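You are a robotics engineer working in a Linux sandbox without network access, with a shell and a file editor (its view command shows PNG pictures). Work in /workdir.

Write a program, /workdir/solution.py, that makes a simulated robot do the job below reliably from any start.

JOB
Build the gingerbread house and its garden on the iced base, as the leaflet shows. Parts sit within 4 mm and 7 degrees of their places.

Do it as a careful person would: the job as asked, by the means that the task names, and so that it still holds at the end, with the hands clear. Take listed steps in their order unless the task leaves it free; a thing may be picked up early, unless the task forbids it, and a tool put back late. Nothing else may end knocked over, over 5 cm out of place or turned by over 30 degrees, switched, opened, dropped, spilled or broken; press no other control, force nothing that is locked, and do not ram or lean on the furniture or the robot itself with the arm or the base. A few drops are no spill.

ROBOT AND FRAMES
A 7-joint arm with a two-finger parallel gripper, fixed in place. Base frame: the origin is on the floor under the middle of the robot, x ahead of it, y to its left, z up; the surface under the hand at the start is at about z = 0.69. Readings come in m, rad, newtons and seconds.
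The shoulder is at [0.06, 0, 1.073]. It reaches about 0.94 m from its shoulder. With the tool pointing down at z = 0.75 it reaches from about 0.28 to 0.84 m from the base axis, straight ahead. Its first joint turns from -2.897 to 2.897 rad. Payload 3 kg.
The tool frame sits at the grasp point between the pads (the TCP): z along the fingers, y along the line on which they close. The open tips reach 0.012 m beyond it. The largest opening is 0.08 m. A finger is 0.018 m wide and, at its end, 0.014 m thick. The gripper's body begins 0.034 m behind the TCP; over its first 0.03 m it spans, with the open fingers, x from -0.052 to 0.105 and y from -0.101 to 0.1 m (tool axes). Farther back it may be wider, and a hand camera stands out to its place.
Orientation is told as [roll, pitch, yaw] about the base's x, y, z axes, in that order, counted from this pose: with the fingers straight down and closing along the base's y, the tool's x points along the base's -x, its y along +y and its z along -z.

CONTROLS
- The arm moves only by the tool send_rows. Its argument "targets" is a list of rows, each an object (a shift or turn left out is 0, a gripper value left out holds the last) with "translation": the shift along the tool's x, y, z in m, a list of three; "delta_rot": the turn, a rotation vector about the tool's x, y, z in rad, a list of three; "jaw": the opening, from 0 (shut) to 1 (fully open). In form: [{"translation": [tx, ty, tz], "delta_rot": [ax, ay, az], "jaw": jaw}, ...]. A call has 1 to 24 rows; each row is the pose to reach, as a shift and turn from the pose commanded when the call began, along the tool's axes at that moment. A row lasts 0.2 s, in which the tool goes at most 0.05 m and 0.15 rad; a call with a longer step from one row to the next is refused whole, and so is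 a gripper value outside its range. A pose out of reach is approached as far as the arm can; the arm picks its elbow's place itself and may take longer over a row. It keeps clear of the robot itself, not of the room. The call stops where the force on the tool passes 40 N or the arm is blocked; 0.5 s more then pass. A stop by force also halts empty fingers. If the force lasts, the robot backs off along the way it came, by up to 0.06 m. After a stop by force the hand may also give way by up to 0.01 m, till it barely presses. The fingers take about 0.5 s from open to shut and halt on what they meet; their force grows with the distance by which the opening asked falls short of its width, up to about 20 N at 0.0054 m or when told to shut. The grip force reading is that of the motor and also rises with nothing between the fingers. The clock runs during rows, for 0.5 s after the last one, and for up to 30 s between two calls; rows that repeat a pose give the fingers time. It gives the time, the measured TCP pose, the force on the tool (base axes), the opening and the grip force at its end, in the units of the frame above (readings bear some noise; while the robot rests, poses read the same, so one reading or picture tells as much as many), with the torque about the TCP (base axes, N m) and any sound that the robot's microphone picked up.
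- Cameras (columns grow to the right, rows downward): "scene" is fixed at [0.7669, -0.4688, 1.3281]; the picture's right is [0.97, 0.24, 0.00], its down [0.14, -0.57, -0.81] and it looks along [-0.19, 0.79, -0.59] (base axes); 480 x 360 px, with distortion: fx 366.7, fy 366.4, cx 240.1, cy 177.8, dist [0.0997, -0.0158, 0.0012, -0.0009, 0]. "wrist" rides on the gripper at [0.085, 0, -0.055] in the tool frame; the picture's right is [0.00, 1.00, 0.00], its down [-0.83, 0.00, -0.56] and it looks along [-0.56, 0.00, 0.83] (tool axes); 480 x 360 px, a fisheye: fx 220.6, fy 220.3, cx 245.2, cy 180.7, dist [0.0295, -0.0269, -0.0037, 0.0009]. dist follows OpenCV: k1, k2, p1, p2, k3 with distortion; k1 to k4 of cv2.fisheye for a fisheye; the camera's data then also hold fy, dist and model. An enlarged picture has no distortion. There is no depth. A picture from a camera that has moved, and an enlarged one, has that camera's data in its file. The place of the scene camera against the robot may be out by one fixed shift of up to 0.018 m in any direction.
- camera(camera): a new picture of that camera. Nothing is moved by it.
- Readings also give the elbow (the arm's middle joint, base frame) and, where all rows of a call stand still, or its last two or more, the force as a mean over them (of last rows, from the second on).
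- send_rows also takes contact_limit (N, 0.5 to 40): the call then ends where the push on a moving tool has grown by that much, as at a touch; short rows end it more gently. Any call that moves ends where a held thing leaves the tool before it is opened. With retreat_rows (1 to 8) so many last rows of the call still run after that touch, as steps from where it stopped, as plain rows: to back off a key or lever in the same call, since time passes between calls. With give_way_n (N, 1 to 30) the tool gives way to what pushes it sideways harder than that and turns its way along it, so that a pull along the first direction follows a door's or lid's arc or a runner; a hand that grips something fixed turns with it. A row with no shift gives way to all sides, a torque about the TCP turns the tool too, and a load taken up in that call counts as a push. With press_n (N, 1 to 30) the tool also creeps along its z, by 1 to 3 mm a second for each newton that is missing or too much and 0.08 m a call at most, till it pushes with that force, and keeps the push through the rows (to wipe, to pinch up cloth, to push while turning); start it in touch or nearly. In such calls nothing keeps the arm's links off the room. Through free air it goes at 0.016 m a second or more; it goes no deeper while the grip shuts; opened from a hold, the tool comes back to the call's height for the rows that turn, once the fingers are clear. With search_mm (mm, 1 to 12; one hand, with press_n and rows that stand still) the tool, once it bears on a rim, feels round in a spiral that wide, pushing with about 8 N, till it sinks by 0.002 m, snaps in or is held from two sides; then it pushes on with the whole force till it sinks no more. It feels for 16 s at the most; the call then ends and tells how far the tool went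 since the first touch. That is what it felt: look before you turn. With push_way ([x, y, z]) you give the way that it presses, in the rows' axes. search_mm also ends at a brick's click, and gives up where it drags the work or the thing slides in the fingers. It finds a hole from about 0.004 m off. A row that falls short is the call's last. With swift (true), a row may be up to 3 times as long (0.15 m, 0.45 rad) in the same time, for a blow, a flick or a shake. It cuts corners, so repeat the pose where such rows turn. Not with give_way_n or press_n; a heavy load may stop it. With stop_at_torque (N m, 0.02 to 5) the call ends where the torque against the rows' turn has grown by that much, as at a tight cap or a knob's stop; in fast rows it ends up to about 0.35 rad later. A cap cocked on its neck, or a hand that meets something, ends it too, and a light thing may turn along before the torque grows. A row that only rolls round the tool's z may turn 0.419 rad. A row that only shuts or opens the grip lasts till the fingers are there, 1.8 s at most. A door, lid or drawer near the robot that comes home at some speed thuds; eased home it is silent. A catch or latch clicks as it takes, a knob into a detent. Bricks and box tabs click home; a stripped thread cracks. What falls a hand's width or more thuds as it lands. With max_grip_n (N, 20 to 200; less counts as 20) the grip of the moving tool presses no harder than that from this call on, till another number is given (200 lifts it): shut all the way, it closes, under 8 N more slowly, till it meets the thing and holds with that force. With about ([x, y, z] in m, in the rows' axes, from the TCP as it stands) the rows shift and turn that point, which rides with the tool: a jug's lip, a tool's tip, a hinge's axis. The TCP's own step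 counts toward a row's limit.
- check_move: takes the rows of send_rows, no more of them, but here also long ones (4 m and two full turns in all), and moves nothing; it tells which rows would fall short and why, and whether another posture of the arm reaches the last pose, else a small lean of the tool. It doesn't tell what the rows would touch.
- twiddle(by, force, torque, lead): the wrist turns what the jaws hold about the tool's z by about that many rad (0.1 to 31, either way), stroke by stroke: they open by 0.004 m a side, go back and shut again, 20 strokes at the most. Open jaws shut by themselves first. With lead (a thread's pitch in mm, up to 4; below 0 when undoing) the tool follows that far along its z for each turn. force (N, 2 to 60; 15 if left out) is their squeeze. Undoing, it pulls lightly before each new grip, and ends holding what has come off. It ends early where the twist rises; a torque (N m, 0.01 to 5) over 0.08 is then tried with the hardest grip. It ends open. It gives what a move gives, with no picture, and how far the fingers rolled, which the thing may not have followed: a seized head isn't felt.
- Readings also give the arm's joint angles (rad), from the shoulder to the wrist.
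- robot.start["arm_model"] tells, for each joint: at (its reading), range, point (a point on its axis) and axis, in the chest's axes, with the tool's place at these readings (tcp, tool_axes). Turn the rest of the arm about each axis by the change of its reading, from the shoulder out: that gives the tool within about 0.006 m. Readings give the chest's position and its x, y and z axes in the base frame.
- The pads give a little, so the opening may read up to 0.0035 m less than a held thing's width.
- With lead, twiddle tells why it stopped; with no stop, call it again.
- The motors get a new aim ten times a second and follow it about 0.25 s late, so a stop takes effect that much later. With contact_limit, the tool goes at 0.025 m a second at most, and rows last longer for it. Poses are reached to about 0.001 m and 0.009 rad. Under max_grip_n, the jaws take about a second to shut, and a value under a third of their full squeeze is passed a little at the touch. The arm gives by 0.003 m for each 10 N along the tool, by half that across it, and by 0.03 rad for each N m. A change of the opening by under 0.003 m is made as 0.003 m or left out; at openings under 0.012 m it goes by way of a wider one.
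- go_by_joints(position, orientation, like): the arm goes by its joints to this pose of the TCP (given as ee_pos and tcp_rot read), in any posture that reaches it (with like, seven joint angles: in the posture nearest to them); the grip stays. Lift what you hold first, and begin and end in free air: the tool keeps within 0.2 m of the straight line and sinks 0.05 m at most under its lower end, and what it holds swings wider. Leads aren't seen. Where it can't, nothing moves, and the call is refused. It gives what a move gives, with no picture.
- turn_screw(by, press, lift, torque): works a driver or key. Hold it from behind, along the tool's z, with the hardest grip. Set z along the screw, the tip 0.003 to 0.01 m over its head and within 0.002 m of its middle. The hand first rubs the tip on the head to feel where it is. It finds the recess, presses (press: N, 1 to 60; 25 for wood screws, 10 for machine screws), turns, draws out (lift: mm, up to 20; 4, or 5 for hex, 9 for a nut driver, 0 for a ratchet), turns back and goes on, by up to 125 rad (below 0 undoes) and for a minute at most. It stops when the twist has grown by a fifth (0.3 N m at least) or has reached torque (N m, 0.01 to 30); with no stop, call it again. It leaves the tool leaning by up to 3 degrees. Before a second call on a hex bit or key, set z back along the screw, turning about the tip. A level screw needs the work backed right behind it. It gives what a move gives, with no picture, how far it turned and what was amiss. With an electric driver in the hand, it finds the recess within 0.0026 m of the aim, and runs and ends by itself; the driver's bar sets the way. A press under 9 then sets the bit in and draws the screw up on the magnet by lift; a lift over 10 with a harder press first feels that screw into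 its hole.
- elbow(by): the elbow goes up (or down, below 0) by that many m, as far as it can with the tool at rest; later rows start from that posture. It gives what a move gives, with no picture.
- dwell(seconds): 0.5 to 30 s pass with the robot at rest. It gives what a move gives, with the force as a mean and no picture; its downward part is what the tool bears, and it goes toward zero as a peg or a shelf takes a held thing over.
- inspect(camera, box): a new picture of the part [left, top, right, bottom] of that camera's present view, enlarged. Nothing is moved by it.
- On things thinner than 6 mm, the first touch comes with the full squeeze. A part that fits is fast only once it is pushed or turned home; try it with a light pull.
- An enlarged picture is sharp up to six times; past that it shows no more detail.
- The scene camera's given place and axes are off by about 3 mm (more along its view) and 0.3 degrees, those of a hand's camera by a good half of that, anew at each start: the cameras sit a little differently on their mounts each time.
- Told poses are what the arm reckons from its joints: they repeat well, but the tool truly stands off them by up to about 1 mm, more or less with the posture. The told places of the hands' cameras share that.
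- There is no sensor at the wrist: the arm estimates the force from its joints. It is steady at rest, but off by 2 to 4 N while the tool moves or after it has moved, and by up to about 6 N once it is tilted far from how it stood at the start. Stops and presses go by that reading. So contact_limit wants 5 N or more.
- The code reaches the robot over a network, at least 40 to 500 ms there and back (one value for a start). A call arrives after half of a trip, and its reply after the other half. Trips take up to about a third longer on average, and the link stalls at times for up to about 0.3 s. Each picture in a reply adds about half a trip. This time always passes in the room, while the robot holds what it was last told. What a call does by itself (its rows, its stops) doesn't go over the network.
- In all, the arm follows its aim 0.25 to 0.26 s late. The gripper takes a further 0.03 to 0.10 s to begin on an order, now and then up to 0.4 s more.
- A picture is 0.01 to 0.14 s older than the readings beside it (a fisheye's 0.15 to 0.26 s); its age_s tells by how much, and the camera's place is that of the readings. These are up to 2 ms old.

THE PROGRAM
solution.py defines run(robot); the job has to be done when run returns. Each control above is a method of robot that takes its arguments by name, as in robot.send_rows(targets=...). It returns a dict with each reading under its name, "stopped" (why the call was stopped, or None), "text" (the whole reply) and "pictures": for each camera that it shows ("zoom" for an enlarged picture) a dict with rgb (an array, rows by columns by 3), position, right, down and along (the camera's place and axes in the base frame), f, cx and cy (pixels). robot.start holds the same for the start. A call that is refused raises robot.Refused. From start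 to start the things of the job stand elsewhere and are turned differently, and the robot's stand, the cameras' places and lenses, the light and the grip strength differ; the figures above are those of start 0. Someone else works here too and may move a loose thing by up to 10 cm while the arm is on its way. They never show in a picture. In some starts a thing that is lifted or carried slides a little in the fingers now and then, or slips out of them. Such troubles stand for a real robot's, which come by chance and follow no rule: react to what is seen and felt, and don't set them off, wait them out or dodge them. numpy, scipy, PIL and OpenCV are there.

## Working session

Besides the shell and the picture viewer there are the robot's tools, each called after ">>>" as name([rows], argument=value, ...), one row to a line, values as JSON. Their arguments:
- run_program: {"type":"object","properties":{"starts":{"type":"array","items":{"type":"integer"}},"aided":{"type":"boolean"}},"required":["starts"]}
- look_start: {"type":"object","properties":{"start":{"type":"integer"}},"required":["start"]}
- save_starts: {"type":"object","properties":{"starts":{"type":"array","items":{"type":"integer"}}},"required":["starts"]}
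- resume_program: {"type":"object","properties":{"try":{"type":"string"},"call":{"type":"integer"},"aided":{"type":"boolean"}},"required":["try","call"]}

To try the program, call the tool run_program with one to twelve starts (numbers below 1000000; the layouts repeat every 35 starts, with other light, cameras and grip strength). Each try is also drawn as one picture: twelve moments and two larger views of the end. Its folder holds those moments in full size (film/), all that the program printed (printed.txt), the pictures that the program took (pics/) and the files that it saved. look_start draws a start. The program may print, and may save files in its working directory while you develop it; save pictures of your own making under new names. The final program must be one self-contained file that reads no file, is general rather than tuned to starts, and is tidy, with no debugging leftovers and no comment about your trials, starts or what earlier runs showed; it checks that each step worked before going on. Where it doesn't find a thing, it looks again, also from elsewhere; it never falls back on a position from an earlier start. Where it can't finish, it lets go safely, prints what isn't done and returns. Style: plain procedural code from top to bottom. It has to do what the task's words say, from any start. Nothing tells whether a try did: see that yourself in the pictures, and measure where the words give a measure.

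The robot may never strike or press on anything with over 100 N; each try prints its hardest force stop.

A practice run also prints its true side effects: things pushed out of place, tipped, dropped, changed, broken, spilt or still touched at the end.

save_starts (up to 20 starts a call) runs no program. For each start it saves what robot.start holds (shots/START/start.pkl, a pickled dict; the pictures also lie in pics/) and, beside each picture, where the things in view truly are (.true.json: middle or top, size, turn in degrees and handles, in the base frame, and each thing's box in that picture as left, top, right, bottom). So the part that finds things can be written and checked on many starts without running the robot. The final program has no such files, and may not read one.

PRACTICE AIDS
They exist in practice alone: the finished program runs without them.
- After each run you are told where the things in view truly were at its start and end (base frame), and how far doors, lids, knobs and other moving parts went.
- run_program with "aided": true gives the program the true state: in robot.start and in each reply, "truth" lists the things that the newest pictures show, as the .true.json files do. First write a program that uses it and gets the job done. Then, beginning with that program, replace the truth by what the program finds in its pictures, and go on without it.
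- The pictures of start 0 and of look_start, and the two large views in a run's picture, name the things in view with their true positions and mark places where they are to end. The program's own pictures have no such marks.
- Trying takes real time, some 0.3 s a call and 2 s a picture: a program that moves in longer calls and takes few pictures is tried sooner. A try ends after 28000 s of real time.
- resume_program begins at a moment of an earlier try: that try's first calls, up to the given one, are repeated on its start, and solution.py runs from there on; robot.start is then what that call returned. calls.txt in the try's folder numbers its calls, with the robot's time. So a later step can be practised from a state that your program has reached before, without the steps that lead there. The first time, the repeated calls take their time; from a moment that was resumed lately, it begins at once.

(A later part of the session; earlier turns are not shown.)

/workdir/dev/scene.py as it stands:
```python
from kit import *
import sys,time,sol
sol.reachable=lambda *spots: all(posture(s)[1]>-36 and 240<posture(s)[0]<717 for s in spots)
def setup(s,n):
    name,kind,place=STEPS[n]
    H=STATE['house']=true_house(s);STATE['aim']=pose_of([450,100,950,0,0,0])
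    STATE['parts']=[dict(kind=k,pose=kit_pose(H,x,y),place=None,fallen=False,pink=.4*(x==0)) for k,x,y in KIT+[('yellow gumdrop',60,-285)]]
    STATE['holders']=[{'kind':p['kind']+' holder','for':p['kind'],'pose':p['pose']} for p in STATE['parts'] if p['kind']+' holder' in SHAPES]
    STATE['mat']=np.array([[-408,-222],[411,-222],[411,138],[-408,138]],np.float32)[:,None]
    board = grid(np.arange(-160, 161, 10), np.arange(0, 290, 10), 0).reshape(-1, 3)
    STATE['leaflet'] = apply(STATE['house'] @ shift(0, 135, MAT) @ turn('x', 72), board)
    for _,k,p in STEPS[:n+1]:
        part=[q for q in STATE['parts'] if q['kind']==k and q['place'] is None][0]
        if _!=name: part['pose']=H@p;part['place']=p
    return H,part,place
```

```bash
cd /workdir; cat src/g_job.py; cat dev/tail_log.py
```

```text
# ---------------------------------------------------------------- looking

def spots_over_mat(offset):
    """Spots for pictures of the whole mat: along its front, and back over its middle with the hand turned."""
    house, row = STATE['house'], np.array([-330, -210, -90, 90, 210, 330]) + offset
    spots = [spot_of(house @ pose_of([x, -110 - offset, 250, 90, -5, 0])) for x in row]
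    for x in row[::-1]:
        point = apply(house, [x, -30 - offset, 0])
        spots.append(min((viewpoint(point, heading(house) + yaw, 15, 290, 19) for yaw in (0, 180)),
                         key=lambda spot: effort(spot) + abs(spot[3] - spots[-1][3]) / 60))
    return spots


def spots_around(point):
    """Spots for pictures of a place on the mat, from above and from three sides."""
    point = np.r_[point[:2], STATE['house'][2, 3]]
    return [viewpoint(point, bearing(point) + swing, tilt, 290, 19)
            for swing, tilt in ((-70, -10), (0, 15), (0, -10), (110, -10), (110, 35))]


def survey(spots, wanted, fallen):
    """Takes pictures from the spots and looks in them for the wanted parts."""
    views = []
    for spot in spots:
        if reachable(spot) and travel(spot, 80):
            views.append(photo())
            keep('survey', views[-1])
    if views:
        search(views, wanted, fallen)


def pictures_of(part, yaw, angles, count):
    """Yields up to so many close pictures of a part, each at a swing of the hand from the yaw and at a slant."""
    for swing, slant in angles:
        spot = spot_above(part, yaw + swing, (130, 160, 200, 250), slant) if count else None
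        if spot is not None and travel(spot, 80):
            count -= 1
            yield close_up(box_around(part))


def look_alikes(part):
    """The poses of a fallen part that are easily mistaken for its own: slid along the stick, or end for end."""
    if part['kind'] == 'ridge stick':
        return [part['pose'] @ shift(x, 0, 0) for x in range(-40, 41, 10)]
    middle = shift(*SHAPES[part['kind']]['within'].mean(0))
    return [part['pose'] @ middle @ turn('y', flip) @ inv(middle)
            for flip in (0, 180)[:1 + (abs(part['pose'][2, 2]) < .5)]]


def level(part):
    """Takes a fallen part that is measured to lie nearly flat on the mat or the icing to lie just so."""
    pose = part['pose']
    if part['kind'] in ROUND:
        pose = pose @ turn('z', np.degrees(np.arctan2(-pose[2, 0], pose[2, 1])))
    axis, middle = abs(pose[2, :3]).argmax(), shift(*skin_of(part).mean(0))
    tilt = np.cross(pose[:3, axis] * np.sign(pose[2, axis]), (0, 0, 1))
    part['pose'] = middle @ nudge([0, 0, 0, *1000 * tilt]) @ inv(middle) @ pose if norm(tilt) < .08 else pose
    for floor in (MAT, 0):
        above = skin_of(part)[:, 2].min() - STATE['house'][2, 3] - floor
        if abs(above) < 3.5:
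            part['pose'] = shift(0, 0, -above) @ part['pose']


def measure(part, yaw):
    """Looks down on a loose part, from several sides if it has fallen, and measures its pose. False if it is gone."""
    if part['fallen']:
        views = list(pictures_of(part, yaw, ((-80, 25), (80, 25), (0, 25), (0, 0), (-40, 25), (40, 25)), 4))
        guesses, slack = look_alikes(part), LYING
    else:
        views = list(pictures_of(part, yaw, ((0, 0), (40, 0), (-40, 0)), 1))
        guesses, slack = [part['pose']], STANDING
    for view in views: keep('look', view, kind=part['kind'], pose=part['pose'], fallen=part['fallen'])
    if not views:
        return False
    fits = [fit_part(views, part, guess, slack, (6, 4, 2.5, 1.5, 1)) for guess in guesses]
    note('look', len(views), [round(f[1], 2) for f in fits], small(inv(part['pose']) @ max(fits, key=lambda fit: fit[1])[0]))
    part['pose'], share, _ = max(fits, key=lambda fit: fit[1])
    if part['fallen']:
        level(part)
    return share > .45


def is_gone(part, view):
    """Whether a picture shows where a part should be, but not its outline."""
    _, share, shown = fit_part([view], part, part['pose'], (2, 2, 0, 0, 0, 20), (3, 2, 1.5))
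    note('there', round(share, 2), shown)
    return shown > 30 and share < .4


def filled(view, part):
    """How much of a part's outline above the icing is filled with its colour in a picture."""
    faces = [np.c_[face[:, :2], face[:, 2].clip(STATE['house'][2, 3])] for face in faces_of(part)]
    body = cv2.erode(silhouette(view, faces), np.ones((3, 3))) & open_view(view)
    image = likeness(view, part['kind'], norm(skin_of(part).mean(0) - view['pose'][:3, 3]))
    return (image * body).sum() / (body.sum() + 1)


def stands(part):
    """Checks from two sides that a part is where it was put, and follows the base if that has been shifted.

    The door has no clear outline in the shadow of the gable, so it is known by its colour alone.
    """
    views = []
    for view in pictures_of(part, spot_of(STATE['aim'])[3], ((0, 10), (-70, 30), (70, 30), (-35, 30), (35, 30)), 2):
        keep('after', view, kind=part['kind'], target=part['pose'], place=part['place'], fallen=part['fallen'])
        views.append(view)
        if len(views) == 1 and part['place'] is not None:
            follow_base(close_up(base_corners(STATE['house'])))
    if not views:
        return True
    if part['kind'] == 'door':
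        note('filled', [filled(view, part) for view in views])
        return np.mean([filled(view, part) for view in views]) > .55
    slack = [2] * 3 + [0 if part['kind'] in ROUND else 40] * 3
    pose, share, shown = fit_part(views, part, part['pose'], slack, (5, 3, 2, 1.5))
    note('stands', len(views), round(share, 2), shown, round(astray(part, pose), 1))
    return shown < 30 or share > .5 and astray(part, pose) < 4


# ---------------------------------------------------------------- handling

def settle(point, target):
    """Shifts the tool until a point that rides with it is at the target."""
    for _ in range(4):
        error = target - apply(tool(), point)
        if norm(error[:2]) < .35 and norm(error) < .9:
            break
        go(moved(spot_of(STATE['aim']), error))


def holds(plan):
    return abs(opening() + 1 - plan['width']) < 2.5 + plan['width'] / 20


def let_go(plan):
    set_jaws(gap_for(plan['width']), 2)
    go(spot_of(STATE['aim'] @ shift(0, 0, -BACK_OFF)), stride=8)


def pick_up(part, plan):
    """Takes a part and lifts it clear of its holder. Gives its pose in the hand, or None."""
    hand = plan['source'] @ plan['grasp']
    if not travel(spot_of(hand @ shift(0, 0, -BACK_OFF)), gap_for(plan['width'])):
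        return None
    view = close_up(box_around(part))
    keep('pregrasp', view, kind=part['kind'], pose=part['pose'])
    if is_gone(part, view):
        return None
    if go(spot_of(hand), stride=4, contact_limit=8):
        settle(np.zeros(3), hand[:3, 3])
    else:
        go_up(1)
    error = inv(hand) @ tool()
    if norm(error[:3, 3]) < 3.5:
        swing = np.degrees(np.arctan2(error[0, 2], error[2, 2]))
        held = inv(plan['grasp'] @ shift(error[0, 3], 0, error[2, 3]) @ turn('y', swing))
        set_jaws(0, 3, max_grip_n=20)
        note('grip', small(error), opening(), STATE['reading']['joint angles'])
        keep('gripped', close_up(box_around({'kind': part['kind'], 'pose': tool() @ held}, 12)), kind=part['kind'], held=held)
        part['missed'] = [] if holds(plan) or not part['fallen'] else part.get('missed', []) + [plan['family']]
        if holds(plan) and go_up(20, stride=4) and holds(plan):
            return held
    note('PICK FAILED', small(error), opening())
    let_go(plan)
    return None


def drag(part):
    """Drags a lying part that leaves no room for the fingers into the open, pressing lightly on its top."""
    spots = workable_drag(part)
    part['stuck'] = spots is None
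    if spots is not None and travel(moved(spots[0], (0, 0, 15)), 0):
        go(moved(spots[0], (0, 0, -4)), stride=2, contact_limit=6)
        start = tool()
        go(*[at_height(spot, start[2, 3]) for spot in spots[1:]], stride=4, press_n=8, push_way=(-start[2, :3]).tolist())
        note('dragged', spots[0].round(), spots[-1].round(), spot_of(tool()).round(), STATE['reading']['force'])
        STATE['aim'], part['pose'] = tool(), shift(0, 0, start[2, 3] - tool()[2, 3]) @ tool() @ inv(start) @ part['pose']
        go_up(25, stride=6)


def lower(held, plan, offset, start):
    """Lowers the held part into its seat from a height, a little to one side. Gives the height that it reaches."""
    foot, target = held[:3, 3], plan['pose'] @ plan['spin']
    seat, aside = target[:3, 3], apply(turn('z', heading(plan['pose'] @ EDGES) - 90), [*offset, 0])

    def height():
        return apply(tool(), foot)[2] - seat[2]

    if go_up(start - height(), stride=3, contact_limit=7):
        go(moved(spot_of(target @ inv(held)), aside + [0, 0, start]), stride=3)
        settle(foot, seat + aside + [0, 0, start])
        go_up(plan['seating'][2] - height(), stride=1.2, contact_limit=7)
    note('lower', offset, (apply(tool(), foot) - seat).round(1), bool(STATE['reading']['stopped']), STATE['reading']['force'], opening())
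    return height()


def insert(held, plan):
    """Puts the held part into its seat, feeling around where it meets a rim. True once it is in.

    A part that has slid down in the fingers stops early too. A touch beside its slot tells by how much it has slid.
    """
    entry, caught, _ = plan['seating']
    height, slide = lower(held, plan, (0, 0), entry + 2.5), 0
    if height >= caught and holds(plan) and entry <= IN_SLOT[0]:
        height = lower(held, plan, (0, -6), height + entry + 2.5)
        slide = max(0, height - entry)
    for offset in FEELING:
        if height - slide < caught or not holds(plan):
            break
        height = lower(held, plan, offset, height + 2.5)
    return height - slide < caught


def put_down(part, held, plan):
    """Carries the held part to its goal and puts it in, if need be after a new look at the base. True if it went in."""
    def carry(spot):
        arrived = travel(spot, None, part, held) and holds(plan)
        part['pose'] = tool() @ held
        return arrived

    for again in (False, True):
        if again and plan['place'] is not None:
            house, middle = STATE['house'], apply(STATE['house'], [0, -35, 0])
            if carry(viewpoint(middle, spot_of(STATE['aim'])[3], 10, 330, 24)):
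                follow_base(close_up(base_corners(house)))
            plan = dict(plan, pose=STATE['house'] @ inv(house) @ plan['pose'])
        way = way_in(part['kind'], held, plan)
        if holds(plan) and carry(way[0]):
            note('carried', opening(), STATE['reading']['joint angles'])
            keep('lead', close_up(box_around(part, 12)), kind=part['kind'], held=held)
            keep('lead scene', photo('scene'), kind=part['kind'], held=held)
            if plan['place'] is not None and not again and base_shift(close_up(base_corners(STATE['house'])))[1] > 5:
                continue
            if go(*way, stride=3, contact_limit=7) and insert(held, plan):
                part.update(pose=plan['pose'] @ plan['spin'], place=plan['place'], fallen=plan['fallen'])
                return True
            note('NOT IN')
            if holds(plan):
                go(*way[::-1], stride=6)
        if not holds(plan):
            note('LOST', STATE['reading']['time_s'], (inv(STATE['house']) @ tool())[:3, 3].round())
            break
    return False


def set_aside(part, held):
    """Lowers a held part that goes in nowhere onto a free patch, where it can be picked up anew."""
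    here = spot_of(STATE['aim'])
    for patch in free_patches(part):
        point = apply(STATE['house'] @ patch, SHAPES[part['kind']]['within'].mean(0))
        spot = moved(here, point - skin_of(part).mean(0) + [0, 0, 90])
        spot[3] += bearing(spot) - bearing(here)
        if reachable(*route(here, spot, opening(), part, held)):
            travel(spot, None, part, held)
            break
    go_up(STATE['house'][2, 3] + MAT + 12 - tool()[2, 3], stride=3, contact_limit=7)
    part['pose'] = tool() @ held
    note('SET ASIDE', (inv(STATE['house']) @ tool())[:3, 3].round())


# ---------------------------------------------------------------- the job

def choose(name, kind, place):
    """The loose part for a step: the right gable, or the one of a pair that leaves the other an easy way, too."""
    loose = [part for part in STATE['parts'] if part['kind'] == kind and part['place'] is None]
    if kind == 'gable':
        loose = [part for part in loose if (part['pink'] > .15) == (name == 'heart gable')]

    def cost(part, place):
        return next(plans(part, part['pose'], next(seats(part, place))), {'cost': 99})['cost']

    if len(loose) == 2:
        twin = next(other for other_name, other_kind, other in STEPS if other_kind == kind and other_name != name)
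        return min((loose, loose[::-1]),
                   key=lambda pair: (pair[0].get('stuck', False), cost(pair[0], place) + cost(pair[1], twin)))[0]
    return loose[0] if loose else None


def find_again(kind, place, point):
    """Looks for a part that was last seen at a point: in its place, near the point, then all over the mat.

    Gives the part, or None.
    """
    known = len(STATE['parts'])
    part = {'kind': kind, 'pose': STATE['house'] @ place, 'place': None, 'fallen': True}
    if point is not None and norm((point - part['pose'][:3, 3])[:2]) < 60 and measure(part, bearing(point) + 45):
        STATE['parts'].append(part)
    for spots in ([] if point is None else [spots_around(point)]) + [spots_over_mat(0), spots_over_mat(40)]:
        if len(STATE['parts']) == known:
            unwind()
            survey(spots, [kind], True)
    if len(STATE['parts']) > known: note('found', (inv(STATE['house']) @ STATE['parts'][-1]['pose']).round(2)[2:3, :3], (inv(STATE['house']) @ STATE['parts'][-1]['pose']).round()[:3, 3])
    return STATE['parts'][-1] if len(STATE['parts']) > known else None


def move_part(part, place):
    """One try to take a part to its place, or to where it is easier to grip. False if it is not to be seen after it."""
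    first, part['stuck'] = None if part['fallen'] else workable_plan(part, place), False
    if not measure(part, spot_of(first['source'] @ first['grasp'])[3] if first else bearing(part['pose'][:3, 3]) + 45):
        return False
    plan = first and workable_plan(part, place)
    if not plan or plan['cost'] > first['cost'] + 3 or plan['place'] is None:
        unwind(always=True)
        plan = workable_plan(part, place)
    if plan is None and part['fallen']:
        drag(part)
    held = plan and pick_up(part, plan)
    if held is None:
        return True
    back = dict(plan, pose=plan['source'], spin=np.eye(4), seating=ON_MAT if part['fallen'] else IN_HOLDER,
                place=None, fallen=part['fallen'])
    inserted = put_down(part, held, plan) or holds(plan) and put_down(part, held, back)
    if not inserted and holds(plan):
        set_aside(part, held)
    if part['place'] is not None:
        part['pose'] = STATE['house'] @ place
    let_go(plan)
    unwind()
    return inserted and (part['place'] is None or stands(part))


def do_step(name, kind, place):
    """Brings a part to its place. False if that fails."""
    part, last_seen = choose(name, kind, place), None
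    for _ in range(12):
        note('=====', name, _, STATE['reading']['time_s'])
        unwind(always=True)
        if part is None:
            part = find_again(kind, place, last_seen)
            if part is None:
                return False
            part = choose(name, kind, place) if kind == 'gable' else part
        elif astray(part, STATE['house'] @ place) < 3.5:
            part.update(pose=STATE['house'] @ place, place=place, fallen=False)
        elif not move_part(part, place):
            part, last_seen, STATE['parts'] = None, part['pose'][:3, 3], others_than(part)
        elif part.get('stuck'):
            part = choose(name, kind, place)
            if part.get('stuck'):
                return False
        if part is not None and part['place'] is not None:
            return True
    return False


def straighten(gable):
    """Sets a gable upright if a wall has tipped it in its slot, by closing the fingers on it where it should be."""
    for _ in range(2):
        unwind(always=True)
        plan = None if stands(gable) else workable_plan(gable, gable['place'])
        if plan is None:
            return
        hand = plan['source'] @ plan['grasp']
        note('STRAIGHTEN')
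        if travel(spot_of(hand @ shift(0, 0, -BACK_OFF)), 38) and go(spot_of(hand), stride=4, contact_limit=8):
            set_jaws(0, 3, max_grip_n=20)
        let_go(plan)


def prepare(robot):
    """Finds the base and the parts. False if the base is not to be found."""
    STATE.update(robot=robot, reading=robot.start, parts=[], holders=[], white={},
                 mount={'wrist': np.eye(4), 'scene': np.eye(4)})
    STATE['aim'] = tool()
    STATE['wrist camera'] = inv(tool()) @ as_view(robot.start['pictures']['wrist'], 'wrist')['pose']
    house = find_base()
    go(at_height(spot_of(STATE['aim']), max(tool()[2, 3], 980)))
    if house is None or not calibrate(house):
        return False
    survey(spots_over_mat(0), [kind for _, kind, _ in STEPS], False)
    STATE['holders'] = [{'kind': part['kind'] + ' holder', 'for': part['kind'], 'pose': part['pose']}
                        for part in STATE['parts'] if part['kind'] in HOLDERS]
    return True


def run(robot):
    left = [name for name, _, _ in STEPS]
    if prepare(robot):
        for name, kind, place in STEPS:
            if not do_step(name, kind, place):
                break
            left.remove(name)
            for part in STATE['parts']:
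                if name in ('right wall', 'right tree top') and part['kind'] == 'gable':
                    straighten(part)
        travel(at_height(spot_of(STATE['aim']), max(tool()[2, 3], 950)), 80)
    print('Not done: ' + ', '.join(left) if left else 'The house and its garden are built.')


# DEV
import pickle as _pk, time as _time
np.set_printoptions(suppress=True, linewidth=200, legacy='1.25')
_T0 = _time.time()
_LAST = {}
def note(*a):
    with open('log.txt', 'a') as f: print(*a, file=f)
def small(T):
    return np.r_[T[:3, 3].round(2), (1e3 * Rotation.from_matrix(T[:3, :3]).as_rotvec()).round(0)]
def keep(label, view, **kw):
    if view is None:
        note('no view', label); return
    v = {k: x for k, x in view.items() if k not in COLOURS and k not in ('rgb', 'open', 'pixels', 'nearness', 'free')}
    with open('keep.pkl', 'ab') as f:
        _pk.dump(dict(kw, label=label, view=v, call=_LAST['n'], truth=_LAST.get('truth'), house=STATE['house'], mount=dict(STATE['mount']), white=dict(STATE['white']),
                      cam=STATE['wrist camera'], parts=[dict(p) for p in STATE['parts']], holders=[dict(p) for p in STATE['holders']], mat=STATE.get('mat'), leaflet=STATE.get('leaflet'), time=STATE['reading']['time_s']), f)
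class _Spy:
    def __init__(self, robot): self._r = robot; self.start = robot.start; self.Refused = robot.Refused; _LAST['n'] = 0
    def __getattr__(self, name):
        def call(**kw):
            _LAST['n'] += 1
            r = getattr(self._r, name)(**kw)
            if r.get('pictures'): _LAST['truth'] = r.get('truth')
            if name == 'check_move' and r.get('would fall short'): note('  #%d check:' % _LAST['n'], r['text'][18:100].replace('\n', ' '))
            if name != 'check_move' and (r.get('stopped') or 'sound' in r.get('text', '') or 'short' in r.get('text', '')):
                note('  #%d %s:' % (_LAST['n'], name), str(r.get('stopped'))[:60], {k: v for k, v in r.items() if not k.startswith(('joints allow', 'stopped')) and k not in ('text', 'time_s', 'ee_pos', 'tcp_rot', 'force', 'ft_torque', 'width', 'grasp_force', 'joint angles', 'elbow', 'chest position', 'chest axes', 'pictures', 'truth')})
            return r
        return call
_run = run
def run(robot):
    _run(_Spy(robot))
    for i, (y, t) in enumerate(((90, 10), (0, 10))):
        s = viewpoint(apply(STATE['house'], [0, -35, 40]), heading(STATE['house']) + y, t, 260, 10)
        if reachable(s) and travel(s, 80): keep('end', close_up(np.vstack([base_corners(STATE['house']), apply(STATE['house'], [[0, 50, 120]])])))
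    note('real', _time.time() - _T0, 'sim', STATE['reading']['time_s'])
```

```bash
cd /workdir/dev; cat t8.py; cat t19.py; ls ../shots | head -50
```

```text
from kit import *
import sys,time,sol
sol.reachable=lambda *a:True
for s in map(int,sys.argv[1:]):
    H=STATE['house']=true_house(s);STATE['aim']=pose_of([450,100,950,0,0,0])
    STATE['parts']=[dict(kind=k,pose=kit_pose(H,x,y),place=None,fallen=False,pink=.4*(x==0)) for k,x,y in KIT+[('yellow gumdrop',103,-254+20)]]
    STATE['parts'][-1]['pose']=kit_pose(H,60,-285)
    STATE['holders']=[{'kind':p['kind']+' holder','for':p['kind'],'pose':p['pose']} for p in STATE['parts'] if p['kind']+' holder' in SHAPES]
    board = grid(np.arange(-160, 161, 10), np.arange(0, 290, 10), 0).reshape(-1, 3)
    STATE['leaflet'] = apply(STATE['house'] @ shift(0, 135, MAT) @ turn('x', 72), board)
    for name,kind,place in STEPS:
        t0=time.time();part=choose(name,kind,place);log=[]
        sol.note=lambda *a:log.append(a)
        pl=workable_plan(part,place)
        if pl is None: print(s,name,'NO PLAN');
        else:
            A,B=spot_of(pl['source']@pl['grasp']),spot_of(pl['pose']@pl['spin']@pl['grasp'])
            print(s,f'{name:17}',pl['width'],pl['grasp'][:3,3].round(),'tilt',round(A[4]),round(B[4]),'tw',round(A[3]-bearing(A)),round(B[3]-bearing(B)),'yawH',round(B[3]-heading(H)),'post',np.round(posture(A)),np.round(posture(B)),round(pl['cost'],1),np.round(pl['room'],1),pl['place'] is not None,round(time.time()-t0,1))
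            STATE['aim']=pose_of(B)
        part['pose']=H@place;part['place']=place
from scene import *
rng=np.random.default_rng(int(sys.argv[1])); N=int(sys.argv[2])
def drop(n,rng):
    s=int(rng.integers(20)); H,part,place=setup(s,n); kind=part['kind']
    src=(inv(H)@part['pose'])[:3,3]; tree=KDTree(obstacles(part)); R=rests(kind,True)
    while True:
        t=rng.random(); xy=src[:2]*t+place[:2,3]*(1-t)+rng.normal(0,25,2)
        on=abs(xy[0])<130 and -135<xy[1]<65
        part['pose']=H@shift(*xy,0)@turn('z',rng.random()*360)@R[int(on)]; part['fallen']=True
        sk=skin_of(part); hs=apply(inv(H),sk)
        inside=(abs(hs[:,0])<131)&(hs[:,1]>-136)&(hs[:,1]<66)
        up=sk[hs[:,2]>hs[:,2].min()+2]
        if (inside.mean()>.7 if on else not inside.any()) and tree.query(up)[0].min()>1.5 and not (n>3 and abs(xy).max()<45): return s,H,part,place,xy
for n in map(int,sys.argv[3:]):
  for trial in range(N):
    s,H,part,place,xy=drop(n,rng); o=[];t0=time.time(); yaw=heading(inv(H)@part['pose'])
    for hop in range(5):
        pl=workable_plan(part,place)
        if pl is None:
            sp=workable_drag(part)
            if sp is None: o.append('NO PLAN');break
            o.append('drag %.0f/%.0f t%d'%(norm(sp[-1,:2]-sp[0,:2]),sp[-1,3]-sp[0,3],sp[0,4])); part['pose']=sol._LAST['drag']@part['pose']; continue
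        A,B=spot_of(pl['source']@pl['grasp']),spot_of(pl['pose']@pl['spin']@pl['grasp'])
        o.append('w%d t%d>%d %s'%(pl['width'],A[4],B[4],'F' if pl['place'] is not None else ('mat' if pl['seating']==ON_MAT else 'holder')))
        part.update(pose=pl['pose']@pl['spin'],fallen=pl['fallen'])
        if pl['place'] is not None: break
    print(STEPS[n][0],s,xy.round(),round(yaw),' | '.join(o),'%.0fs'%(time.time()-t0),flush=True)
0
1
10
11
12
13
14
15
16
17
18
19
2
3
4
5
6
7
8
9
```

```bash
cd /workdir/dev; time python3 t8.py 0 1 4 9 19 | grep -E 'NO PLAN|foot|door|post' | cut -c1-170
```

```text
0 heart gable       8 [ 0.  0. 92.] tilt 0 0 tw 76 106 yawH 180 post [589.  39.] [540.  34.] 0.9 [7.5 7.5] True 0.4
0 window gable      8 [ 0.  0. 92.] tilt 0 0 tw 85 108 yawH 180 post [495.  28.] [454.  25.] 0.0 [7.5 7.5] True 0.3
0 left wall         8 [ 0.  0. 54.] tilt 0 0 tw 72 13 yawH 90 post [468.  21.] [493.  24.] 1.7 [10.4  6.2] True 0.9
0 right wall        8 [ 0.  0. 54.] tilt 0 0 tw 84 21 yawH 90 post [420.  16.] [517.  27.] 2.5 [10.4  6. ] True 0.3
0 door              28 [ 0. 11. 34.] tilt 30 30 tw 177 199 yawH 270 post [518. -14.] [392. -29.] 19.3 [10.   5.8] True 1.0
0 left tree foot    6 [ 0.  0. 45.] tilt 18 18 tw 125 97 yawH 180 post [697.  44.] [498.  22.] 7.4 [ 6.4 10. ] True 4.1
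0 right tree foot   6 [ 0.  0. 48.] tilt 0 0 tw 119 115 yawH 180 post [678.  50.] [554.  31.] 4.9 [ 7.7 10. ] True 1.2
0 left tree top     6 [ 0.  0. 57.] tilt 0 0 tw 122 7 yawH 90 post [622.  41.] [495.  26.] 0.6 [10.   8.1] True 0.6
0 right tree top    6 [ 0.  0. 57.] tilt -12 -12 tw -53 25 yawH 90 post [650.  37.] [517.  16.] 2.2 [10. 10.] True 0.4
0 left roof panel   22 [ 0.  0. 22.] tilt 0 45 tw 135 103 yawH 180 post [614.  36.] [480.  25.] 0.8 [6.9 6.9] True 0.9
0 right roof panel  22 [ 0.  0. 22.] tilt 0 -45 tw 128 111 yawH 180 post [539.  26.] [585.  67.] 0.2 [6.9 6.9] True 0.6
0 ridge stick       12 [ 0.  0. 14.] tilt 0 0 tw 115 17 yawH 90 post [348.   1.] [493.  33.] 1.2 [6.5 8. ] True 0.4
0 red gumdrop       17 [ 0.  0. 22.] tilt -12 -12 tw 67 -37 yawH 45 post [387.   2.] [406.  -2.] 2.5 [9.7 6.4] True 1.5
0 yellow gumdrop    17 [-4.  0. 22.] tilt -24 -24 tw -77 20 yawH 90 post [324.  -5.] [380. -24.] 7.5 [7.6 6.2] True 2.9
0 purple gumdrop    17 [ 0.  0. 22.] tilt -12 -12 tw 57 58 yawH 120 post [412.   2.] [472.  10.] 1.8 [9.7 6.5] True 0.8
0 left post         10 [ 0.  0. 42.] tilt -30 -30 tw 9 47 yawH 120 post [704.  21.] [349. -20.] 9.8 [7.3 7.3] True 3.5
0 right post        10 [ 0.  0. 42.] tilt -30 -30 tw 12 70 yawH 135 post [657.  10.] [398.   2.] 3.9 [7.3 7.3] True 0.8
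0 left fence        6 [ 0.  0. 31.] tilt 12 12 tw 69 100 yawH 180 post [426.  19.] [376.   6.] 1.3 [10.   8.6] True 1.2
0 right fence       6 [ 0.  0. 31.] tilt -12 -12 tw 84 120 yawH 180 post [365.   5.] [460.  25.] 1.0 [9.  8.6] True 0.4
1 heart gable       8 [ 0.  0. 92.] tilt 0 0 tw 87 123 yawH 180 post [452.  24.] [491.  29.] 0.6 [7.5 7.5] True 0.3
1 window gable      8 [ 0.  0. 92.] tilt 0 0 tw 102 128 yawH 180 post [387.  18.] [418.  21.] 0.0 [7.5 7.5] True 0.2
1 left wall         8 [ 0.  0. 54.] tilt 0 0 tw 86 31 yawH 90 post [331.   6.] [438.  18.] 1.7 [10.4  6.2] True 0.6
1 right wall        8 [ 0.  0. 54.] tilt 0 0 tw -76 39 yawH 90 post [318.   4.] [487.  24.] 2.5 [10.4  6. ] True 0.2
1 door              28 [ 0. 11. 38.] tilt 30 30 tw 11 220 yawH 270 post [605.  68.] [370. -22.] 16.9 [7.3 8.2] True 0.6
1 left tree foot    6 [ 0.  0. 45.] tilt 18 18 tw 138 115 yawH 180 post [694.  39.] [410.   5.] 7.2 [ 6.4 10. ] True 2.6
1 right tree foot   6 [ 0.  0. 48.] tilt 0 0 tw 133 132 yawH 180 post [668.  48.] [535.  29.] 4.2 [ 7.7 10. ] True 0.8
1 left tree top     6 [ 0.  0. 57.] tilt 0 0 tw 137 25 yawH 90 post [621.  41.] [421.  19.] 0.6 [10.   8.1] True 0.4
1 right tree top    6 [ 0.  0. 57.] tilt -18 -18 tw -39 42 yawH 90 post [648.  29.] [494.  10.] 2.7 [10.   9.1] True 0.3
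1 left roof panel   22 [ 0.  0. 22.] tilt 0 45 tw 150 121 yawH 180 post [655.  43.] [387.  -6.] 1.7 [6.9 6.9] True 0.6
1 right roof panel  22 [ 0.  0. 22.] tilt 0 -45 tw 145 129 yawH 180 post [561.  29.] [594.  78.] 0.2 [6.9 6.9] True 0.4
1 ridge stick       12 [ 0.  0. 14.] tilt 0 0 tw 141 35 yawH 90 post [344.   0.] [450.  29.] 1.2 [6.5 8. ] True 0.3
1 red gumdrop       17 [ 0.  0. 22.] tilt -12 -12 tw 59 0 yawH 60 post [410.   3.] [342. -14.] 2.9 [9.7 6.5] True 1.0
1 yellow gumdrop    17 [ 0.  0. 24.] tilt -30 -30 tw 113 57 yawH 105 post [263.  12.] [375. -13.] 8.2 [9.7 6.2] True 2.3
1 purple gumdrop    17 [ 0.  0. 22.] tilt -12 -12 tw 77 77 yawH 120 post [461.  13.] [477.  16.] 1.7 [9.7 6.5] True 0.9
1 left post         15 [-3.  0. 60.] tilt -46 -46 tw 22 71 yawH 120 post [703.   5.] [345.   0.] 15.3 [ 7.9 10. ] True 3.7
1 right post        10 [ 0.  0. 42.] tilt -30 -30 tw 10 77 yawH 120 post [685.  16.] [398.   8.] 5.9 [7.3 7.3] True 0.7
1 left fence        6 [ 0.  0. 31.] tilt 12 12 tw 86 124 yawH 180 post [282.  -3.] [312.  -9.] 2.4 [10.   8.6] True 1.0
1 right fence       6 [ 0.  0. 31.] tilt -12 -12 tw 107 141 yawH 180 post [282.   1.] [475.  30.] 1.0 [9.  8.6] True 0.3
4 heart gable       8 [ 0.  0. 92.] tilt 0 0 tw 82 118 yawH 180 post [457.  24.] [466.  26.] 0.6 [7.5 7.5] True 0.2
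4 window gable      8 [ 0.  0. 92.] tilt 0 0 tw 96 123 yawH 180 post [380.  17.] [389.  19.] 0.0 [7.5 7.5] True 0.2
4 left wall         8 [ 0.  0. 54.] tilt 0 0 tw 79 26 yawH 90 post [336.   6.] [414.  16.] 1.7 [10.4  6.2] True 0.6
4 right wall        8 [ 0.  0. 54.] tilt 0 0 tw 97 35 yawH 90 post [309.   3.] [458.  20.] 2.5 [10.4  6. ] True 0.2
4 door              28 [ 0. 11. 38.] tilt 30 30 tw 6 215 yawH 270 post [600.  67.] [341. -29.] 19.3 [7.3 8.2] True 0.6
4 left tree foot    6 [ 0.  0. 45.] tilt 18 18 tw 135 109 yawH 180 post [660.  31.] [397.   6.] 5.0 [ 6.4 10. ] True 2.4
4 right tree foot   6 [ 0.  0. 48.] tilt 0 0 tw 130 128 yawH 180 post [635.  42.] [503.  25.] 3.0 [ 7.7 10. ] True 0.6
4 left tree top     6 [ 0.  0. 57.] tilt 0 0 tw 134 19 yawH 90 post [586.  36.] [403.  17.] 0.6 [10.   8.1] True 0.5
4 right tree top    6 [ 0.  0. 57.] tilt 0 0 tw -41 38 yawH 90 post [650.  45.] [499.  27.] 1.2 [10.   8.1] True 0.4
4 left roof panel   22 [ 0.  0. 22.] tilt 0 45 tw 148 116 yawH 180 post [613.  36.] [374.  -1.] 0.9 [6.9 6.9] True 0.6
4 right roof panel  22 [ 0.  0. 22.] tilt 0 -45 tw 142 125 yawH 180 post [522.  24.] [557.  72.] 0.2 [6.9 6.9] True 0.4
4 ridge stick       12 [ 0.  0. 14.] tilt 0 0 tw 136 31 yawH 90 post [310.  -5.] [423.  27.] 1.6 [6.5 8. ] True 0.3
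4 red gumdrop       17 [ 0.  0. 22.] tilt -12 -12 tw 71 -6 yawH 60 post [377.   1.] [322. -17.] 3.4 [8.3 6.5] True 1.2
4 yellow gumdrop    17 [ 0.  0. 24.] tilt -30 -30 tw 177 52 yawH 105 post [303.  30.] [342. -21.] 9.2 [9.7 6.2] True 2.9
4 purple gumdrop    17 [ 0.  0. 22.] tilt -12 -12 tw 74 74 yawH 120 post [418.   7.] [441.  11.] 1.7 [9.7 6.5] True 0.9
4 left post         10 [ 0.  0. 42.] tilt -30 -30 tw 23 65 yawH 120 post [650.  11.] [309. -11.] 4.3 [7.3 7.3] True 2.6
4 right post        10 [ 0.  0. 42.] tilt -30 -30 tw 4 73 yawH 120 post [685.  15.] [359.   0.] 5.8 [7.3 7.3] True 1.2
4 left fence        6 [ 0.  0. 31.] tilt 12 12 tw 77 118 yawH 180 post [293.   1.] [292. -10.] 2.2 [10.   8.6] True 1.3
4 right fence       6 [ 0.  0. 31.] tilt -12 -12 tw 98 138 yawH 180 post [268.  -4.] [437.  26.] 2.1 [9.  8.6] True 0.5
9 heart gable       8 [ 0.  0. 92.] tilt 0 0 tw 82 117 yawH 180 post [475.  26.] [478.  27.] 0.3 [7.5 7.5] True 0.2
9 window gable      8 [ 0.  0. 92.] tilt 0 0 tw 95 122 yawH 180 post [397.  19.] [400.  20.] 0.0 [7.5 7.5] True 0.2
9 left wall         8 [ 0.  0. 54.] tilt 0 0 tw 79 25 yawH 90 post [354.   8.] [427.  17.] 1.7 [10.4  6.2] True 0.6
9 right wall        8 [ 0.  0. 54.] tilt 0 0 tw 96 33 yawH 90 post [325.   5.] [468.  21.] 2.5 [10.4  6. ] True 0.3
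9 door              28 [ 0. 11. 38.] tilt 30 30 tw 5 213 yawH 270 post [616.  70.] [349. -29.] 19.1 [7.3 8.2] True 0.8
9 left tree foot    6 [ 0.  0. 45.] tilt 18 18 tw 134 108 yawH 180 post [668.  33.] [412.   8.] 5.5 [ 6.4 10. ] True 2.6
9 right tree foot   6 [ 0.  0. 48.] tilt 0 0 tw 129 127 yawH 180 post [644.  44.] [513.  26.] 3.0 [ 7.7 10. ] True 0.7
9 left tree top     6 [ 0.  0. 57.] tilt 0 0 tw 132 18 yawH 90 post [594.  37.] [417.  18.] 0.6 [10.   8.1] True 0.4
9 right tree top    6 [ 0.  0. 57.] tilt 0 0 tw 138 37 yawH 90 post [657.  47.] [508.  28.] 1.6 [10.   8.1] True 0.3
9 left roof panel   22 [ 0.  0. 22.] tilt 0 -45 tw -40 -65 yawH 0 post [527.  24.] [390.   2.] 0.8 [6.9 6.9] True 0.5
9 right roof panel  22 [ 0.  0. 22.] tilt 0 45 tw -34 -57 yawH 0 post [617.  37.] [564.  72.] 0.2 [6.9 6.9] True 0.5
9 ridge stick       12 [ 0.  0. 14.] tilt 0 0 tw -46 29 yawH 90 post [317.  -4.] [434.  28.] 1.5 [6.5 8. ] True 0.3
9 red gumdrop       17 [ 0.  0. 22.] tilt -12 -12 tw 69 -8 yawH 60 post [380.   1.] [334. -15.] 3.2 [8.3 6.5] True 1.1
9 yellow gumdrop    17 [ 0.  0. 24.] tilt -30 -30 tw 100 50 yawH 105 post [261.   5.] [349. -21.] 9.0 [9.7 6.2] True 3.3
9 purple gumdrop    17 [ 0.  0. 22.] tilt -12 -12 tw 72 72 yawH 120 post [420.   7.] [448.  11.] 1.7 [9.7 6.5] True 1.4
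9 left post         10 [ 0.  0. 42.] tilt -30 -30 tw 18 63 yawH 120 post [694.  19.] [316. -12.] 7.3 [7.3 7.3] True 4.9
9 right post        10 [ 0.  0. 42.] tilt -30 -30 tw 7 71 yawH 120 post [651.   8.] [364.  -1.] 3.7 [7.3 7.3] True 1.3
9 left fence        6 [ 0.  0. 31.] tilt 12 12 tw 77 116 yawH 180 post [310.   3.] [304.  -7.] 2.0 [10.   8.6] True 1.4
9 right fence       6 [ 0.  0. 31.] tilt -12 -12 tw 97 135 yawH 180 post [282.  -2.] [442.  26.] 1.2 [9.  8.6] True 0.5
19 heart gable       8 [ 0.  0. 92.] tilt 0 0 tw 55 81 yawH 180 post [649.  48.] [474.  27.] 0.9 [7.5 7.5] True 0.4
19 window gable      8 [ 0.  0. 92.] tilt 0 0 tw 61 80 yawH 180 post [522.  31.] [386.  18.] 0.0 [7.5 7.5] True 0.3
19 left wall         8 [ 0.  0. 54.] tilt 0 0 tw 48 -14 yawH 90 post [550.  30.] [446.  19.] 1.7 [10.4  6.2] True 1.0
19 right wall        8 [ 0.  0. 54.] tilt 0 0 tw 56 -4 yawH 90 post [458.  20.] [433.  18.] 2.5 [10.4  6. ] True 0.4
19 door              28 [ 0. 11. 34.] tilt 30 30 tw 155 169 yawH 270 post [536.  -7.] [332. -40.] 20.5 [10.   5.8] True 0.8
19 left tree foot    6 [ 0.  0. 48.] tilt 0 0 tw 101 71 yawH 180 post [547.  30.] [477.  22.] 3.6 [ 7.7 10. ] True 3.3
19 right tree foot   6 [ 0.  0. 48.] tilt 0 0 tw 109 92 yawH 180 post [570.  32.] [448.  18.] 3.0 [ 8. 10.] True 1.3
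19 left tree top     6 [ 0.  0. 57.] tilt 0 0 tw 102 161 yawH 270 post [483.  23.] [473.  24.] 0.6 [10.   8.1] True 0.6
19 right tree top    6 [ 0.  0. 57.] tilt 0 0 tw 111 2 yawH 90 post [508.  26.] [443.  21.] 1.2 [10.   8.1] True 0.5
19 left roof panel   22 [ 0.  0. 22.] tilt 0 45 tw 106 76 yawH 180 post [387.   7.] [499.  54.] 0.8 [6.9 6.9] True 0.6
19 right roof panel  22 [ 0.  0. 22.] tilt 0 -45 tw 119 85 yawH 180 post [429.  12.] [441.  32.] 0.2 [6.9 6.9] True 0.9
19 ridge stick       12 [ 0.  0. 14.] tilt 0 0 tw 75 -9 yawH 90 post [282.  -9.] [426.  27.] 2.0 [6.5 8. ] True 0.4
19 red gumdrop       17 [ 0.  0. 22.] tilt -12 -12 tw 110 -52 yawH 60 post [283.  -1.] [393.  -1.] 3.3 [9.7 6.5] True 1.9
19 yellow gumdrop    17 [-4.  0. 22.] tilt -24 -24 tw -79 -11 yawH 90 post [412.   7.] [320. -35.] 11.5 [9.7 6.2] True 4.3
19 purple gumdrop    17 [ 0.  0. 22.] tilt -12 -12 tw 104 47 yawH 135 post [287.  -2.] [360.  -6.] 3.2 [9.7 6.4] True 1.6
19 left post         10 [ 0.  0. 42.] tilt 0 0 tw 41 -17 yawH 90 post [602.  36.] [339.   5.] 1.6 [6. 6.] True 6.6
19 right post        10 [ 0.  0. 42.] tilt 0 0 tw 28 -7 yawH 90 post [546.  29.] [325.   4.] 1.3 [6. 6.] True 1.6
19 left fence        6 [ 0.  0. 31.] tilt 12 12 tw 44 66 yawH 180 post [536.  36.] [377.  15.] 1.6 [10.   8.6] True 1.1
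19 right fence       6 [ 0.  0. 31.] tilt -12 -12 tw 52 91 yawH 180 post [396.   0.] [330.   3.] 1.0 [9.  8.6] True 0.4
real	1m47.227s
user	1m45.506s
sys	0m1.884s
```

```bash
cd /workdir; cat dev/drops.py dev/sec.py dev/t34.py dev/tail_drop.py dev/where.py; python3 dev/drops.py 020 | cut -c1-260
```

```text
import sys,re,glob
for run in sorted(glob.glob('/workdir/runs/%s_*'%sys.argv[1])):
    ev=[];nop=False
    for l in open(run+'/log.txt'):
        w=l.split()
        if l.startswith('DROPPED'): ev.append('DROP')
        elif l.startswith('found'):
            n=[float(x) for x in re.findall(r'-?\d+\.?\d*',l)]; ev.append('found(%d,%d,%d|%s)'%(*n[3:],'xyz'[max(range(3),key=lambda i:abs(n[i]))]))
        elif l.startswith('grip'): ev.append('g%.0f'%float(l.split(']')[1].split()[0]))
        elif l.startswith('PICK FAILED'): ev.append('PF')
        elif l.startswith('dragged'): ev.append('drag')
        elif l.startswith('drags 0'): ev.append('nodrag')
        elif l.startswith('NOT IN'): ev.append('NI')
        elif l.startswith('SET ASIDE'): ev.append('aside')
        elif l.startswith('STRAIGHTEN'): ev.append('str')
        elif 'passed 40' in l or '40 N' in l: ev.append('F40')
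        elif l.startswith('look') and max(float(x) for x in re.findall(r'\d\.\d+',l.split(']')[0]))<=.45: ev.append('gone')
        elif l.startswith('RESULT'):
            if 'dropped' in l or 'False' in l or len(ev)>1: print(run.split('start')[1],' '.join(w[1:-2]),w[-1],' '.join(ev)[:230])
            ev=[]
import sys,re
log=open(sys.argv[1]+'/log.txt').read().split('\n')
name=sys.argv[2]; on=False; w=int(sys.argv[3]) if len(sys.argv)>3 else 200
last=None;n=0
for l in log:
    if l.startswith('====='): on = l[6:].startswith(name)
    if on:
        if 'check:' in l:
            n+=1; last=l; continue
        if n: print('   (%d checks) %s'%(n,last[:w-20])); n=0
        print(l[:w])
import sys; sys.path.insert(0,'/workdir/dev')
from kp import *
ims=[]
for spec in sys.argv[2:]:
    run,lo,hi=spec.split(':')
    run='020_start'+run if '_' not in run else run
    for k in load(run):
        if int(lo)<=k['call']<=int(hi) and k['label'] in sys.argv[1].split(','):
            v=view_of(run,k); pose=v['tool']@k['held'] if 'held' in k else k.get('pose',k.get('target'))
            im=draw(v,k['kind'],pose) if k['label']!='gripped' and pose is not None else v['rgb'].copy()
            r=true_of(k,k['kind'],pose) if pose is not None else None
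            if r: print(run[-2:],k['call'],k['label'],'err',r[0].round(1),'true tilt',r[1]['tilt'],'est',round(np.degrees(np.arccos(pose[2,2]))),'ny',pose[2,1].round(2))
            ims.append(label(im,run[-2:]+' '+k['label'][:4]+' %d'%k['call']))
sheet(ims,min(len(ims),5),'/tmp/a.png',270)
# DEV: deliberate drops, to practise the recovery
_DROP = {'rows': None, 'step': None}
_travel, _do_step, _getattr = travel, do_step, _Spy.__getattr__
def travel(goal, gap=None, part=None, held=None):
    if part is not None and _DROP['step']:
        here = spot_of(STATE['aim'])
        _DROP['rows'] = int(_DROP['rng'].integers(len(cut_up([here, *route(here, goal, opening(), part, held)], 44, 7.5)) - 1))
        _DROP['step'] = None
    return _travel(goal, gap, part, held)
def _drop_getattr(self, name):
    call = _getattr(self, name)
    def dropping(**kw):
        k = _DROP['rows']
        if name != 'send_rows' or k is None: return call(**kw)
        if k >= len(kw['targets']):
            _DROP['rows'] -= len(kw['targets']); return call(**kw)
        _DROP['rows'] = None
        call(targets=kw['targets'][:k] + [dict(r, jaw=(opening() + 4) / 80) for r in kw['targets'][k:k + 2]])
        r = call(targets=[{'jaw': 0}] * 3)
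        note('DROPPED in row', k)
        return dict(r, stopped='dropped')
    return dropping
_Spy.__getattr__ = _drop_getattr
def do_step(name, kind, place):
    if kind not in CHANCE and kind != 'gable': return False
    if 'rng' not in _DROP:
        _DROP['rng'] = np.random.default_rng(int(STATE['robot'].start['pictures']['wrist']['rgb'].sum()) + SEED)
        note('mat', STATE['mat'].reshape(-1, 2).min(0), STATE['mat'].reshape(-1, 2).max(0))
    _DROP['step'] = _DROP['rng'].random() < CHANCE.get(kind, 0)
    drop = _DROP['step']
    ok = _do_step(name, kind, place)
    note('RESULT', name, 'dropped' if drop else 'plain', ok)
    return True
SEED = 0
CHANCE = {'wall': .4, 'door': .6, 'tree foot': .5, 'tree top': .5}
import sys; sys.path.insert(0,'/workdir/dev')
from kp import *
# true places (house frame) of things with a name, over a run
run,name=sys.argv[1],sys.argv[2]; last=None
for k in load(run):
    for t in k['truth'] or []:
        if name in t['name'] and 'centre' in t:
            c=apply(inv(k['house']),1000*np.array(t['centre']))
            if last is None or norm(c-last)>4:
                print(run,k['call'],k['label'],t['name'],c.round(),'tilt',t['tilt'],'yaw',round(t['yaw']-heading(k['house'])))
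            last=c; break
70 left wall True g7 DROP found(-249,-28,-14|y) g66 g7 g7
70 right wall True g6 DROP found(-99,-37,1|z) g6
71 door True g27 DROP gone found(0,-72,2|y) g26
71 left tree foot False g6 DROP gone found(-148,15,-13|z) gone gone found(-149,15,-14|z) g5 found(-96,15,-5|z) gone gone found(-95,15,-6|z) gone found(-95,15,-6|z) g5 gone found(-96,14,-6|z)
71 right tree foot True g5 DROP gone found(171,15,-17|z) g5 NI NI g5 NI NI g5 NI NI g4 gone found(113,16,0|z) g4 found(98,14,-10|z)
71 left tree top False g6 DROP found(206,36,-18|z) g5 found(-97,14,15|z) g5 found(-96,14,15|z) g4 found(-97,15,14|z) g4 found(-96,14,15|z) g4 found(-96,15,15|z)
71 right tree top False g5 DROP found(295,34,-18|z) g5 gone found(171,14,-17|y) g0 PF g0 PF g0 PF g0 PF g0 PF nodrag g4 found(113,15,0|z)
72 left tree top True g5 DROP found(-100,15,0|z)
72 right tree top True g5 DROP found(194,38,-10|z) g5
73 right wall True g7 DROP found(-316,-38,-7|z) g6
73 door True g27 DROP found(-204,112,-2|y) g27 g27 g27
73 left tree top True g5 DROP found(291,41,-18|z) g5
73 right tree top False g6 DROP gone found(170,2,-6|y) nodrag
74 left wall True g7 DROP gone found(-219,104,-4|y) nodrag g7
74 right wall False nodrag
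74 door True g27 NI NI g27 NI NI g26 NI NI g26
74 left tree foot False g6 DROP gone found(-99,13,1|y) g65 F40 g12 PF gone found(81,-38,1|y) g0 PF gone found(71,5,0|y) F40 F40 F40 drag
74 right tree foot True g6 F40
74 left tree top True g5 DROP found(290,41,-16|z) g5
74 right tree top True g5 DROP found(83,-15,-18|z) gone gone found(202,41,-18|z) g5
75 right wall True g8 DROP found(-334,-40,-18|z) g7
75 door False g27 DROP found(-179,124,-16|y) F40
75 left tree foot True g6 DROP found(204,84,-18|z) F40 drag gone found(193,82,-6|y) nodrag g6
75 right tree foot False nodrag
76 right wall False g7 DROP gone found(129,11,7|y) nodrag
76 door True str str g27 DROP gone found(145,196,-1|z) gone found(16,5,18|x) drag g5 g27
76 left tree foot False g5 found(323,105,-12|z) g4 NI gone found(325,105,-15|z) g4 NI g4 NI NI gone found(328,107,-15|z) g4 NI NI g4 NI gone
76 left tree top True g6 found(290,40,-18|z) g5
76 right tree top False g5 DROP found(199,36,-5|y) g0 PF gone found(185,22,-10|y) g0 PF gone found(338,116,-18|z) g4 NI NI found(270,72,-7|y) gone found(269,71,-8|y)
77 right wall True g7 DROP found(-215,-59,-4|y) PF PF PF PF PF PF g72 g71 g7 g7
77 door True g27 DROP found(-3,-78,2|z) g27
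77 left tree top True g5 DROP found(24,157,-17|y) g5
77 right tree top False 
78 door True g27 DROP found(-204,110,-18|z) g27
78 right tree top False g6 DROP gone found(164,-2,-17|y) g0 PF g1 PF nodrag
79 left tree foot True g5 DROP found(290,105,-18|z) g5
79 left tree top True g6 DROP found(200,41,-18|z) g5
79 right tree top True g6 DROP found(100,15,0|z)
80 left wall True g7 DROP found(-210,-54,-8|y) PF PF PF g72 g70 gone found(-244,-37,-6|y) nodrag g7
80 right wall True g64 DROP found(-87,-52,1|y) g64 g7 g7
80 door True g27 DROP found(-149,64,-18|z) gone found(-150,65,-18|z) gone found(-150,65,-18|z) gone found(-150,65,-18|z) gone found(-150,65,-18|z) g27 g27
80 left tree foot False g6 DROP gone found(-111,14,1|y) g64 g0 PF gone found(178,-148,-18|y) drag F40 g0 PF gone found(185,-148,-16|y) F40 drag F40 g0 PF
80 right tree foot True g6 DROP found(95,23,-7|z) g6 F40
80 left tree top True g5 DROP gone found(-125,144,-17|y) g6
80 right tree top False 
87 left wall True g7 DROP found(-59,-1,0|z) g7 g7
87 right wall True g7 DROP gone found(49,0,1|z) g7 g7
87 door True g27 DROP found(-205,111,-17|z) g27
87 right tree top True g6 DROP found(291,40,-18|z) g6
```

```bash
cd /workdir; python3 dev/sec.py runs/020_start71 'left tree foot' 170 | grep -v -E '^unw|checks|^tree foot \[' | head -90
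```

```text
===== left tree foot 0 502.7
plan 1 6.5 [ 7.5 10. ] 6 [ 0.  0. 45.] [ 606. -600.  747.   90.   24.   -0.] [ 515. -210.  752.   90.   24.   -0.] final
look 1 [1.0] [-1.09 -0.72  0.   -0.   -0.   -2.  ]
plan 1 5.8 [ 8. 10.] 6 [ 0.  0. 45.] [ 605. -599.  747.   90.   24.   -0.] [ 515. -210.  752.   90.   24.   -0.] final
there 0.98 146
grip [-0.28 -0.77  0.49  4.   -0.   -1.  ] 5.7 [-0.74, 1.208, -0.103, 1.08, -0.365, 0.588, -2.054]
DROPPED in row 14
LOST 539.9 [-100.   15.  197.]
===== left tree foot 1 543.8
look 4 [0.26] [-36.26   0.83 -11.28 -12.   364.    60.  ]
found [[-0.09  0.02  1.  ]] [-148.   15.  -13.]
===== left tree foot 2 590.0
look 4 [0.44] [  2.98  -0.17   4.93 -19.   -10.    -5.  ]
===== left tree foot 3 618.5
look 4 [0.1] [ -6.08   3.88  -0.2  -30.    39.   130.  ]
found [[-0.13 -0.    0.99]] [-149.   15.  -14.]
===== left tree foot 4 665.8
look 4 [0.5] [ -0.2   -0.06   0.77  -5.    84.   -19.  ]
plan 1 0.5 [9. 9.] 6 [ 0.  0. 42.] [ 514. -152.  746.   92.   12.   -0.] [ 515. -210.  749.   90.    0.   -0.] final
there 0.74 132
grip [-0.18  0.02  0.22  3.    4.    4.  ] 5.3 [-0.141, 0.518, -0.204, 2.412, -0.641, 0.168, -1.288]
carried 5.3 [-0.611, 0.431, 0.152, 2.37, -0.197, 0.346, -1.854]
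base [-0.1   0.39  0.    0.   -0.    1.  ] 90 90
  #478 send_rows: stopped in row 13: the force on the tool changed by as much  {}
lower (0, 0) [ 0.8 -0.1  3.8] True [1.5, -1.1, 2.2] 5.3
base [ 0.16 -0.18  0.    0.   -0.   -1.  ] 140 141
stands 2 0.59 291 4.4
===== left tree foot 5 737.3
look 4 [0.46] [   4.18    0.12    8.06  -11.   -109.     -7.  ]
found [[ 0.11 -0.01  0.99]] [-96.  15.  -5.]
===== left tree foot 6 760.6
look 4 [0.43] [   5.19    0.27   -0.59    3.   -125.     -2.  ]
===== left tree foot 7 784.9
look 4 [0.45] [  3.37   0.06   5.95 -14.   -84.    -9.  ]
found [[ 0.1  -0.02  1.  ]] [-95.  15.  -6.]
===== left tree foot 8 831.5
look 4 [0.44] [   3.89    0.29    1.79   14.   -118.      6.  ]
===== left tree foot 9 858.9
look 4 [0.47] [   5.31    0.06    7.05  -12.   -129.     -7.  ]
found [[ 0.13 -0.01  0.99]] [-95.  15.  -6.]
===== left tree foot 10 883.2
look 4 [0.46] [   4.96   -0.01    2.08   -3.   -131.      1.  ]
plan 1 0.7 [9. 9.] 6 [ 0.  0. 42.] [ 515. -209.  758.   90.   15.    1.] [ 515. -210.  749.   90.    0.   -0.] final
there 0.8 142
grip [ 0.6  -0.49 -0.23 -5.   -1.    4.  ] 4.6 [-0.264, 0.511, -0.175, 2.347, -0.679, 0.258, -1.318]
carried 4.6 [-0.625, 0.433, 0.162, 2.37, -0.199, 0.358, -1.857]
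base [-0.27  0.46  0.    0.   -0.    1.  ] 86 87
  #620 send_rows: stopped in row 7: the force on the tool changed by as much a {}
lower (0, 0) [-1.4  0.6 20.2] True [-0.1, -0.7, 2.9] 4.6
  #623 send_rows: stopped in row 15: the force on the tool changed by as much  {}
lower (0, -6) [-5.8  1.  20.3] True [0.3, -1.3, 2.0] 4.6
  #630 send_rows: stopped in row 10: the force on the tool changed by as much  {}
lower (0.0, 0) [-0.2 -0.1 13.8] True [1.1, -0.5, 1.3] 4.6
base [ 0.17  0.18  0.    0.   -0.   -1.  ] 144 145
stands 2 0.53 282 6.0
===== left tree foot 11 960.5
look 4 [0.45] [  4.21  -0.95   6.9  -19.   -88.    -4.  ]
found [[ 0.09 -0.02  1.  ]] [-96.  14.  -6.]
RESULT left tree foot dropped False
```

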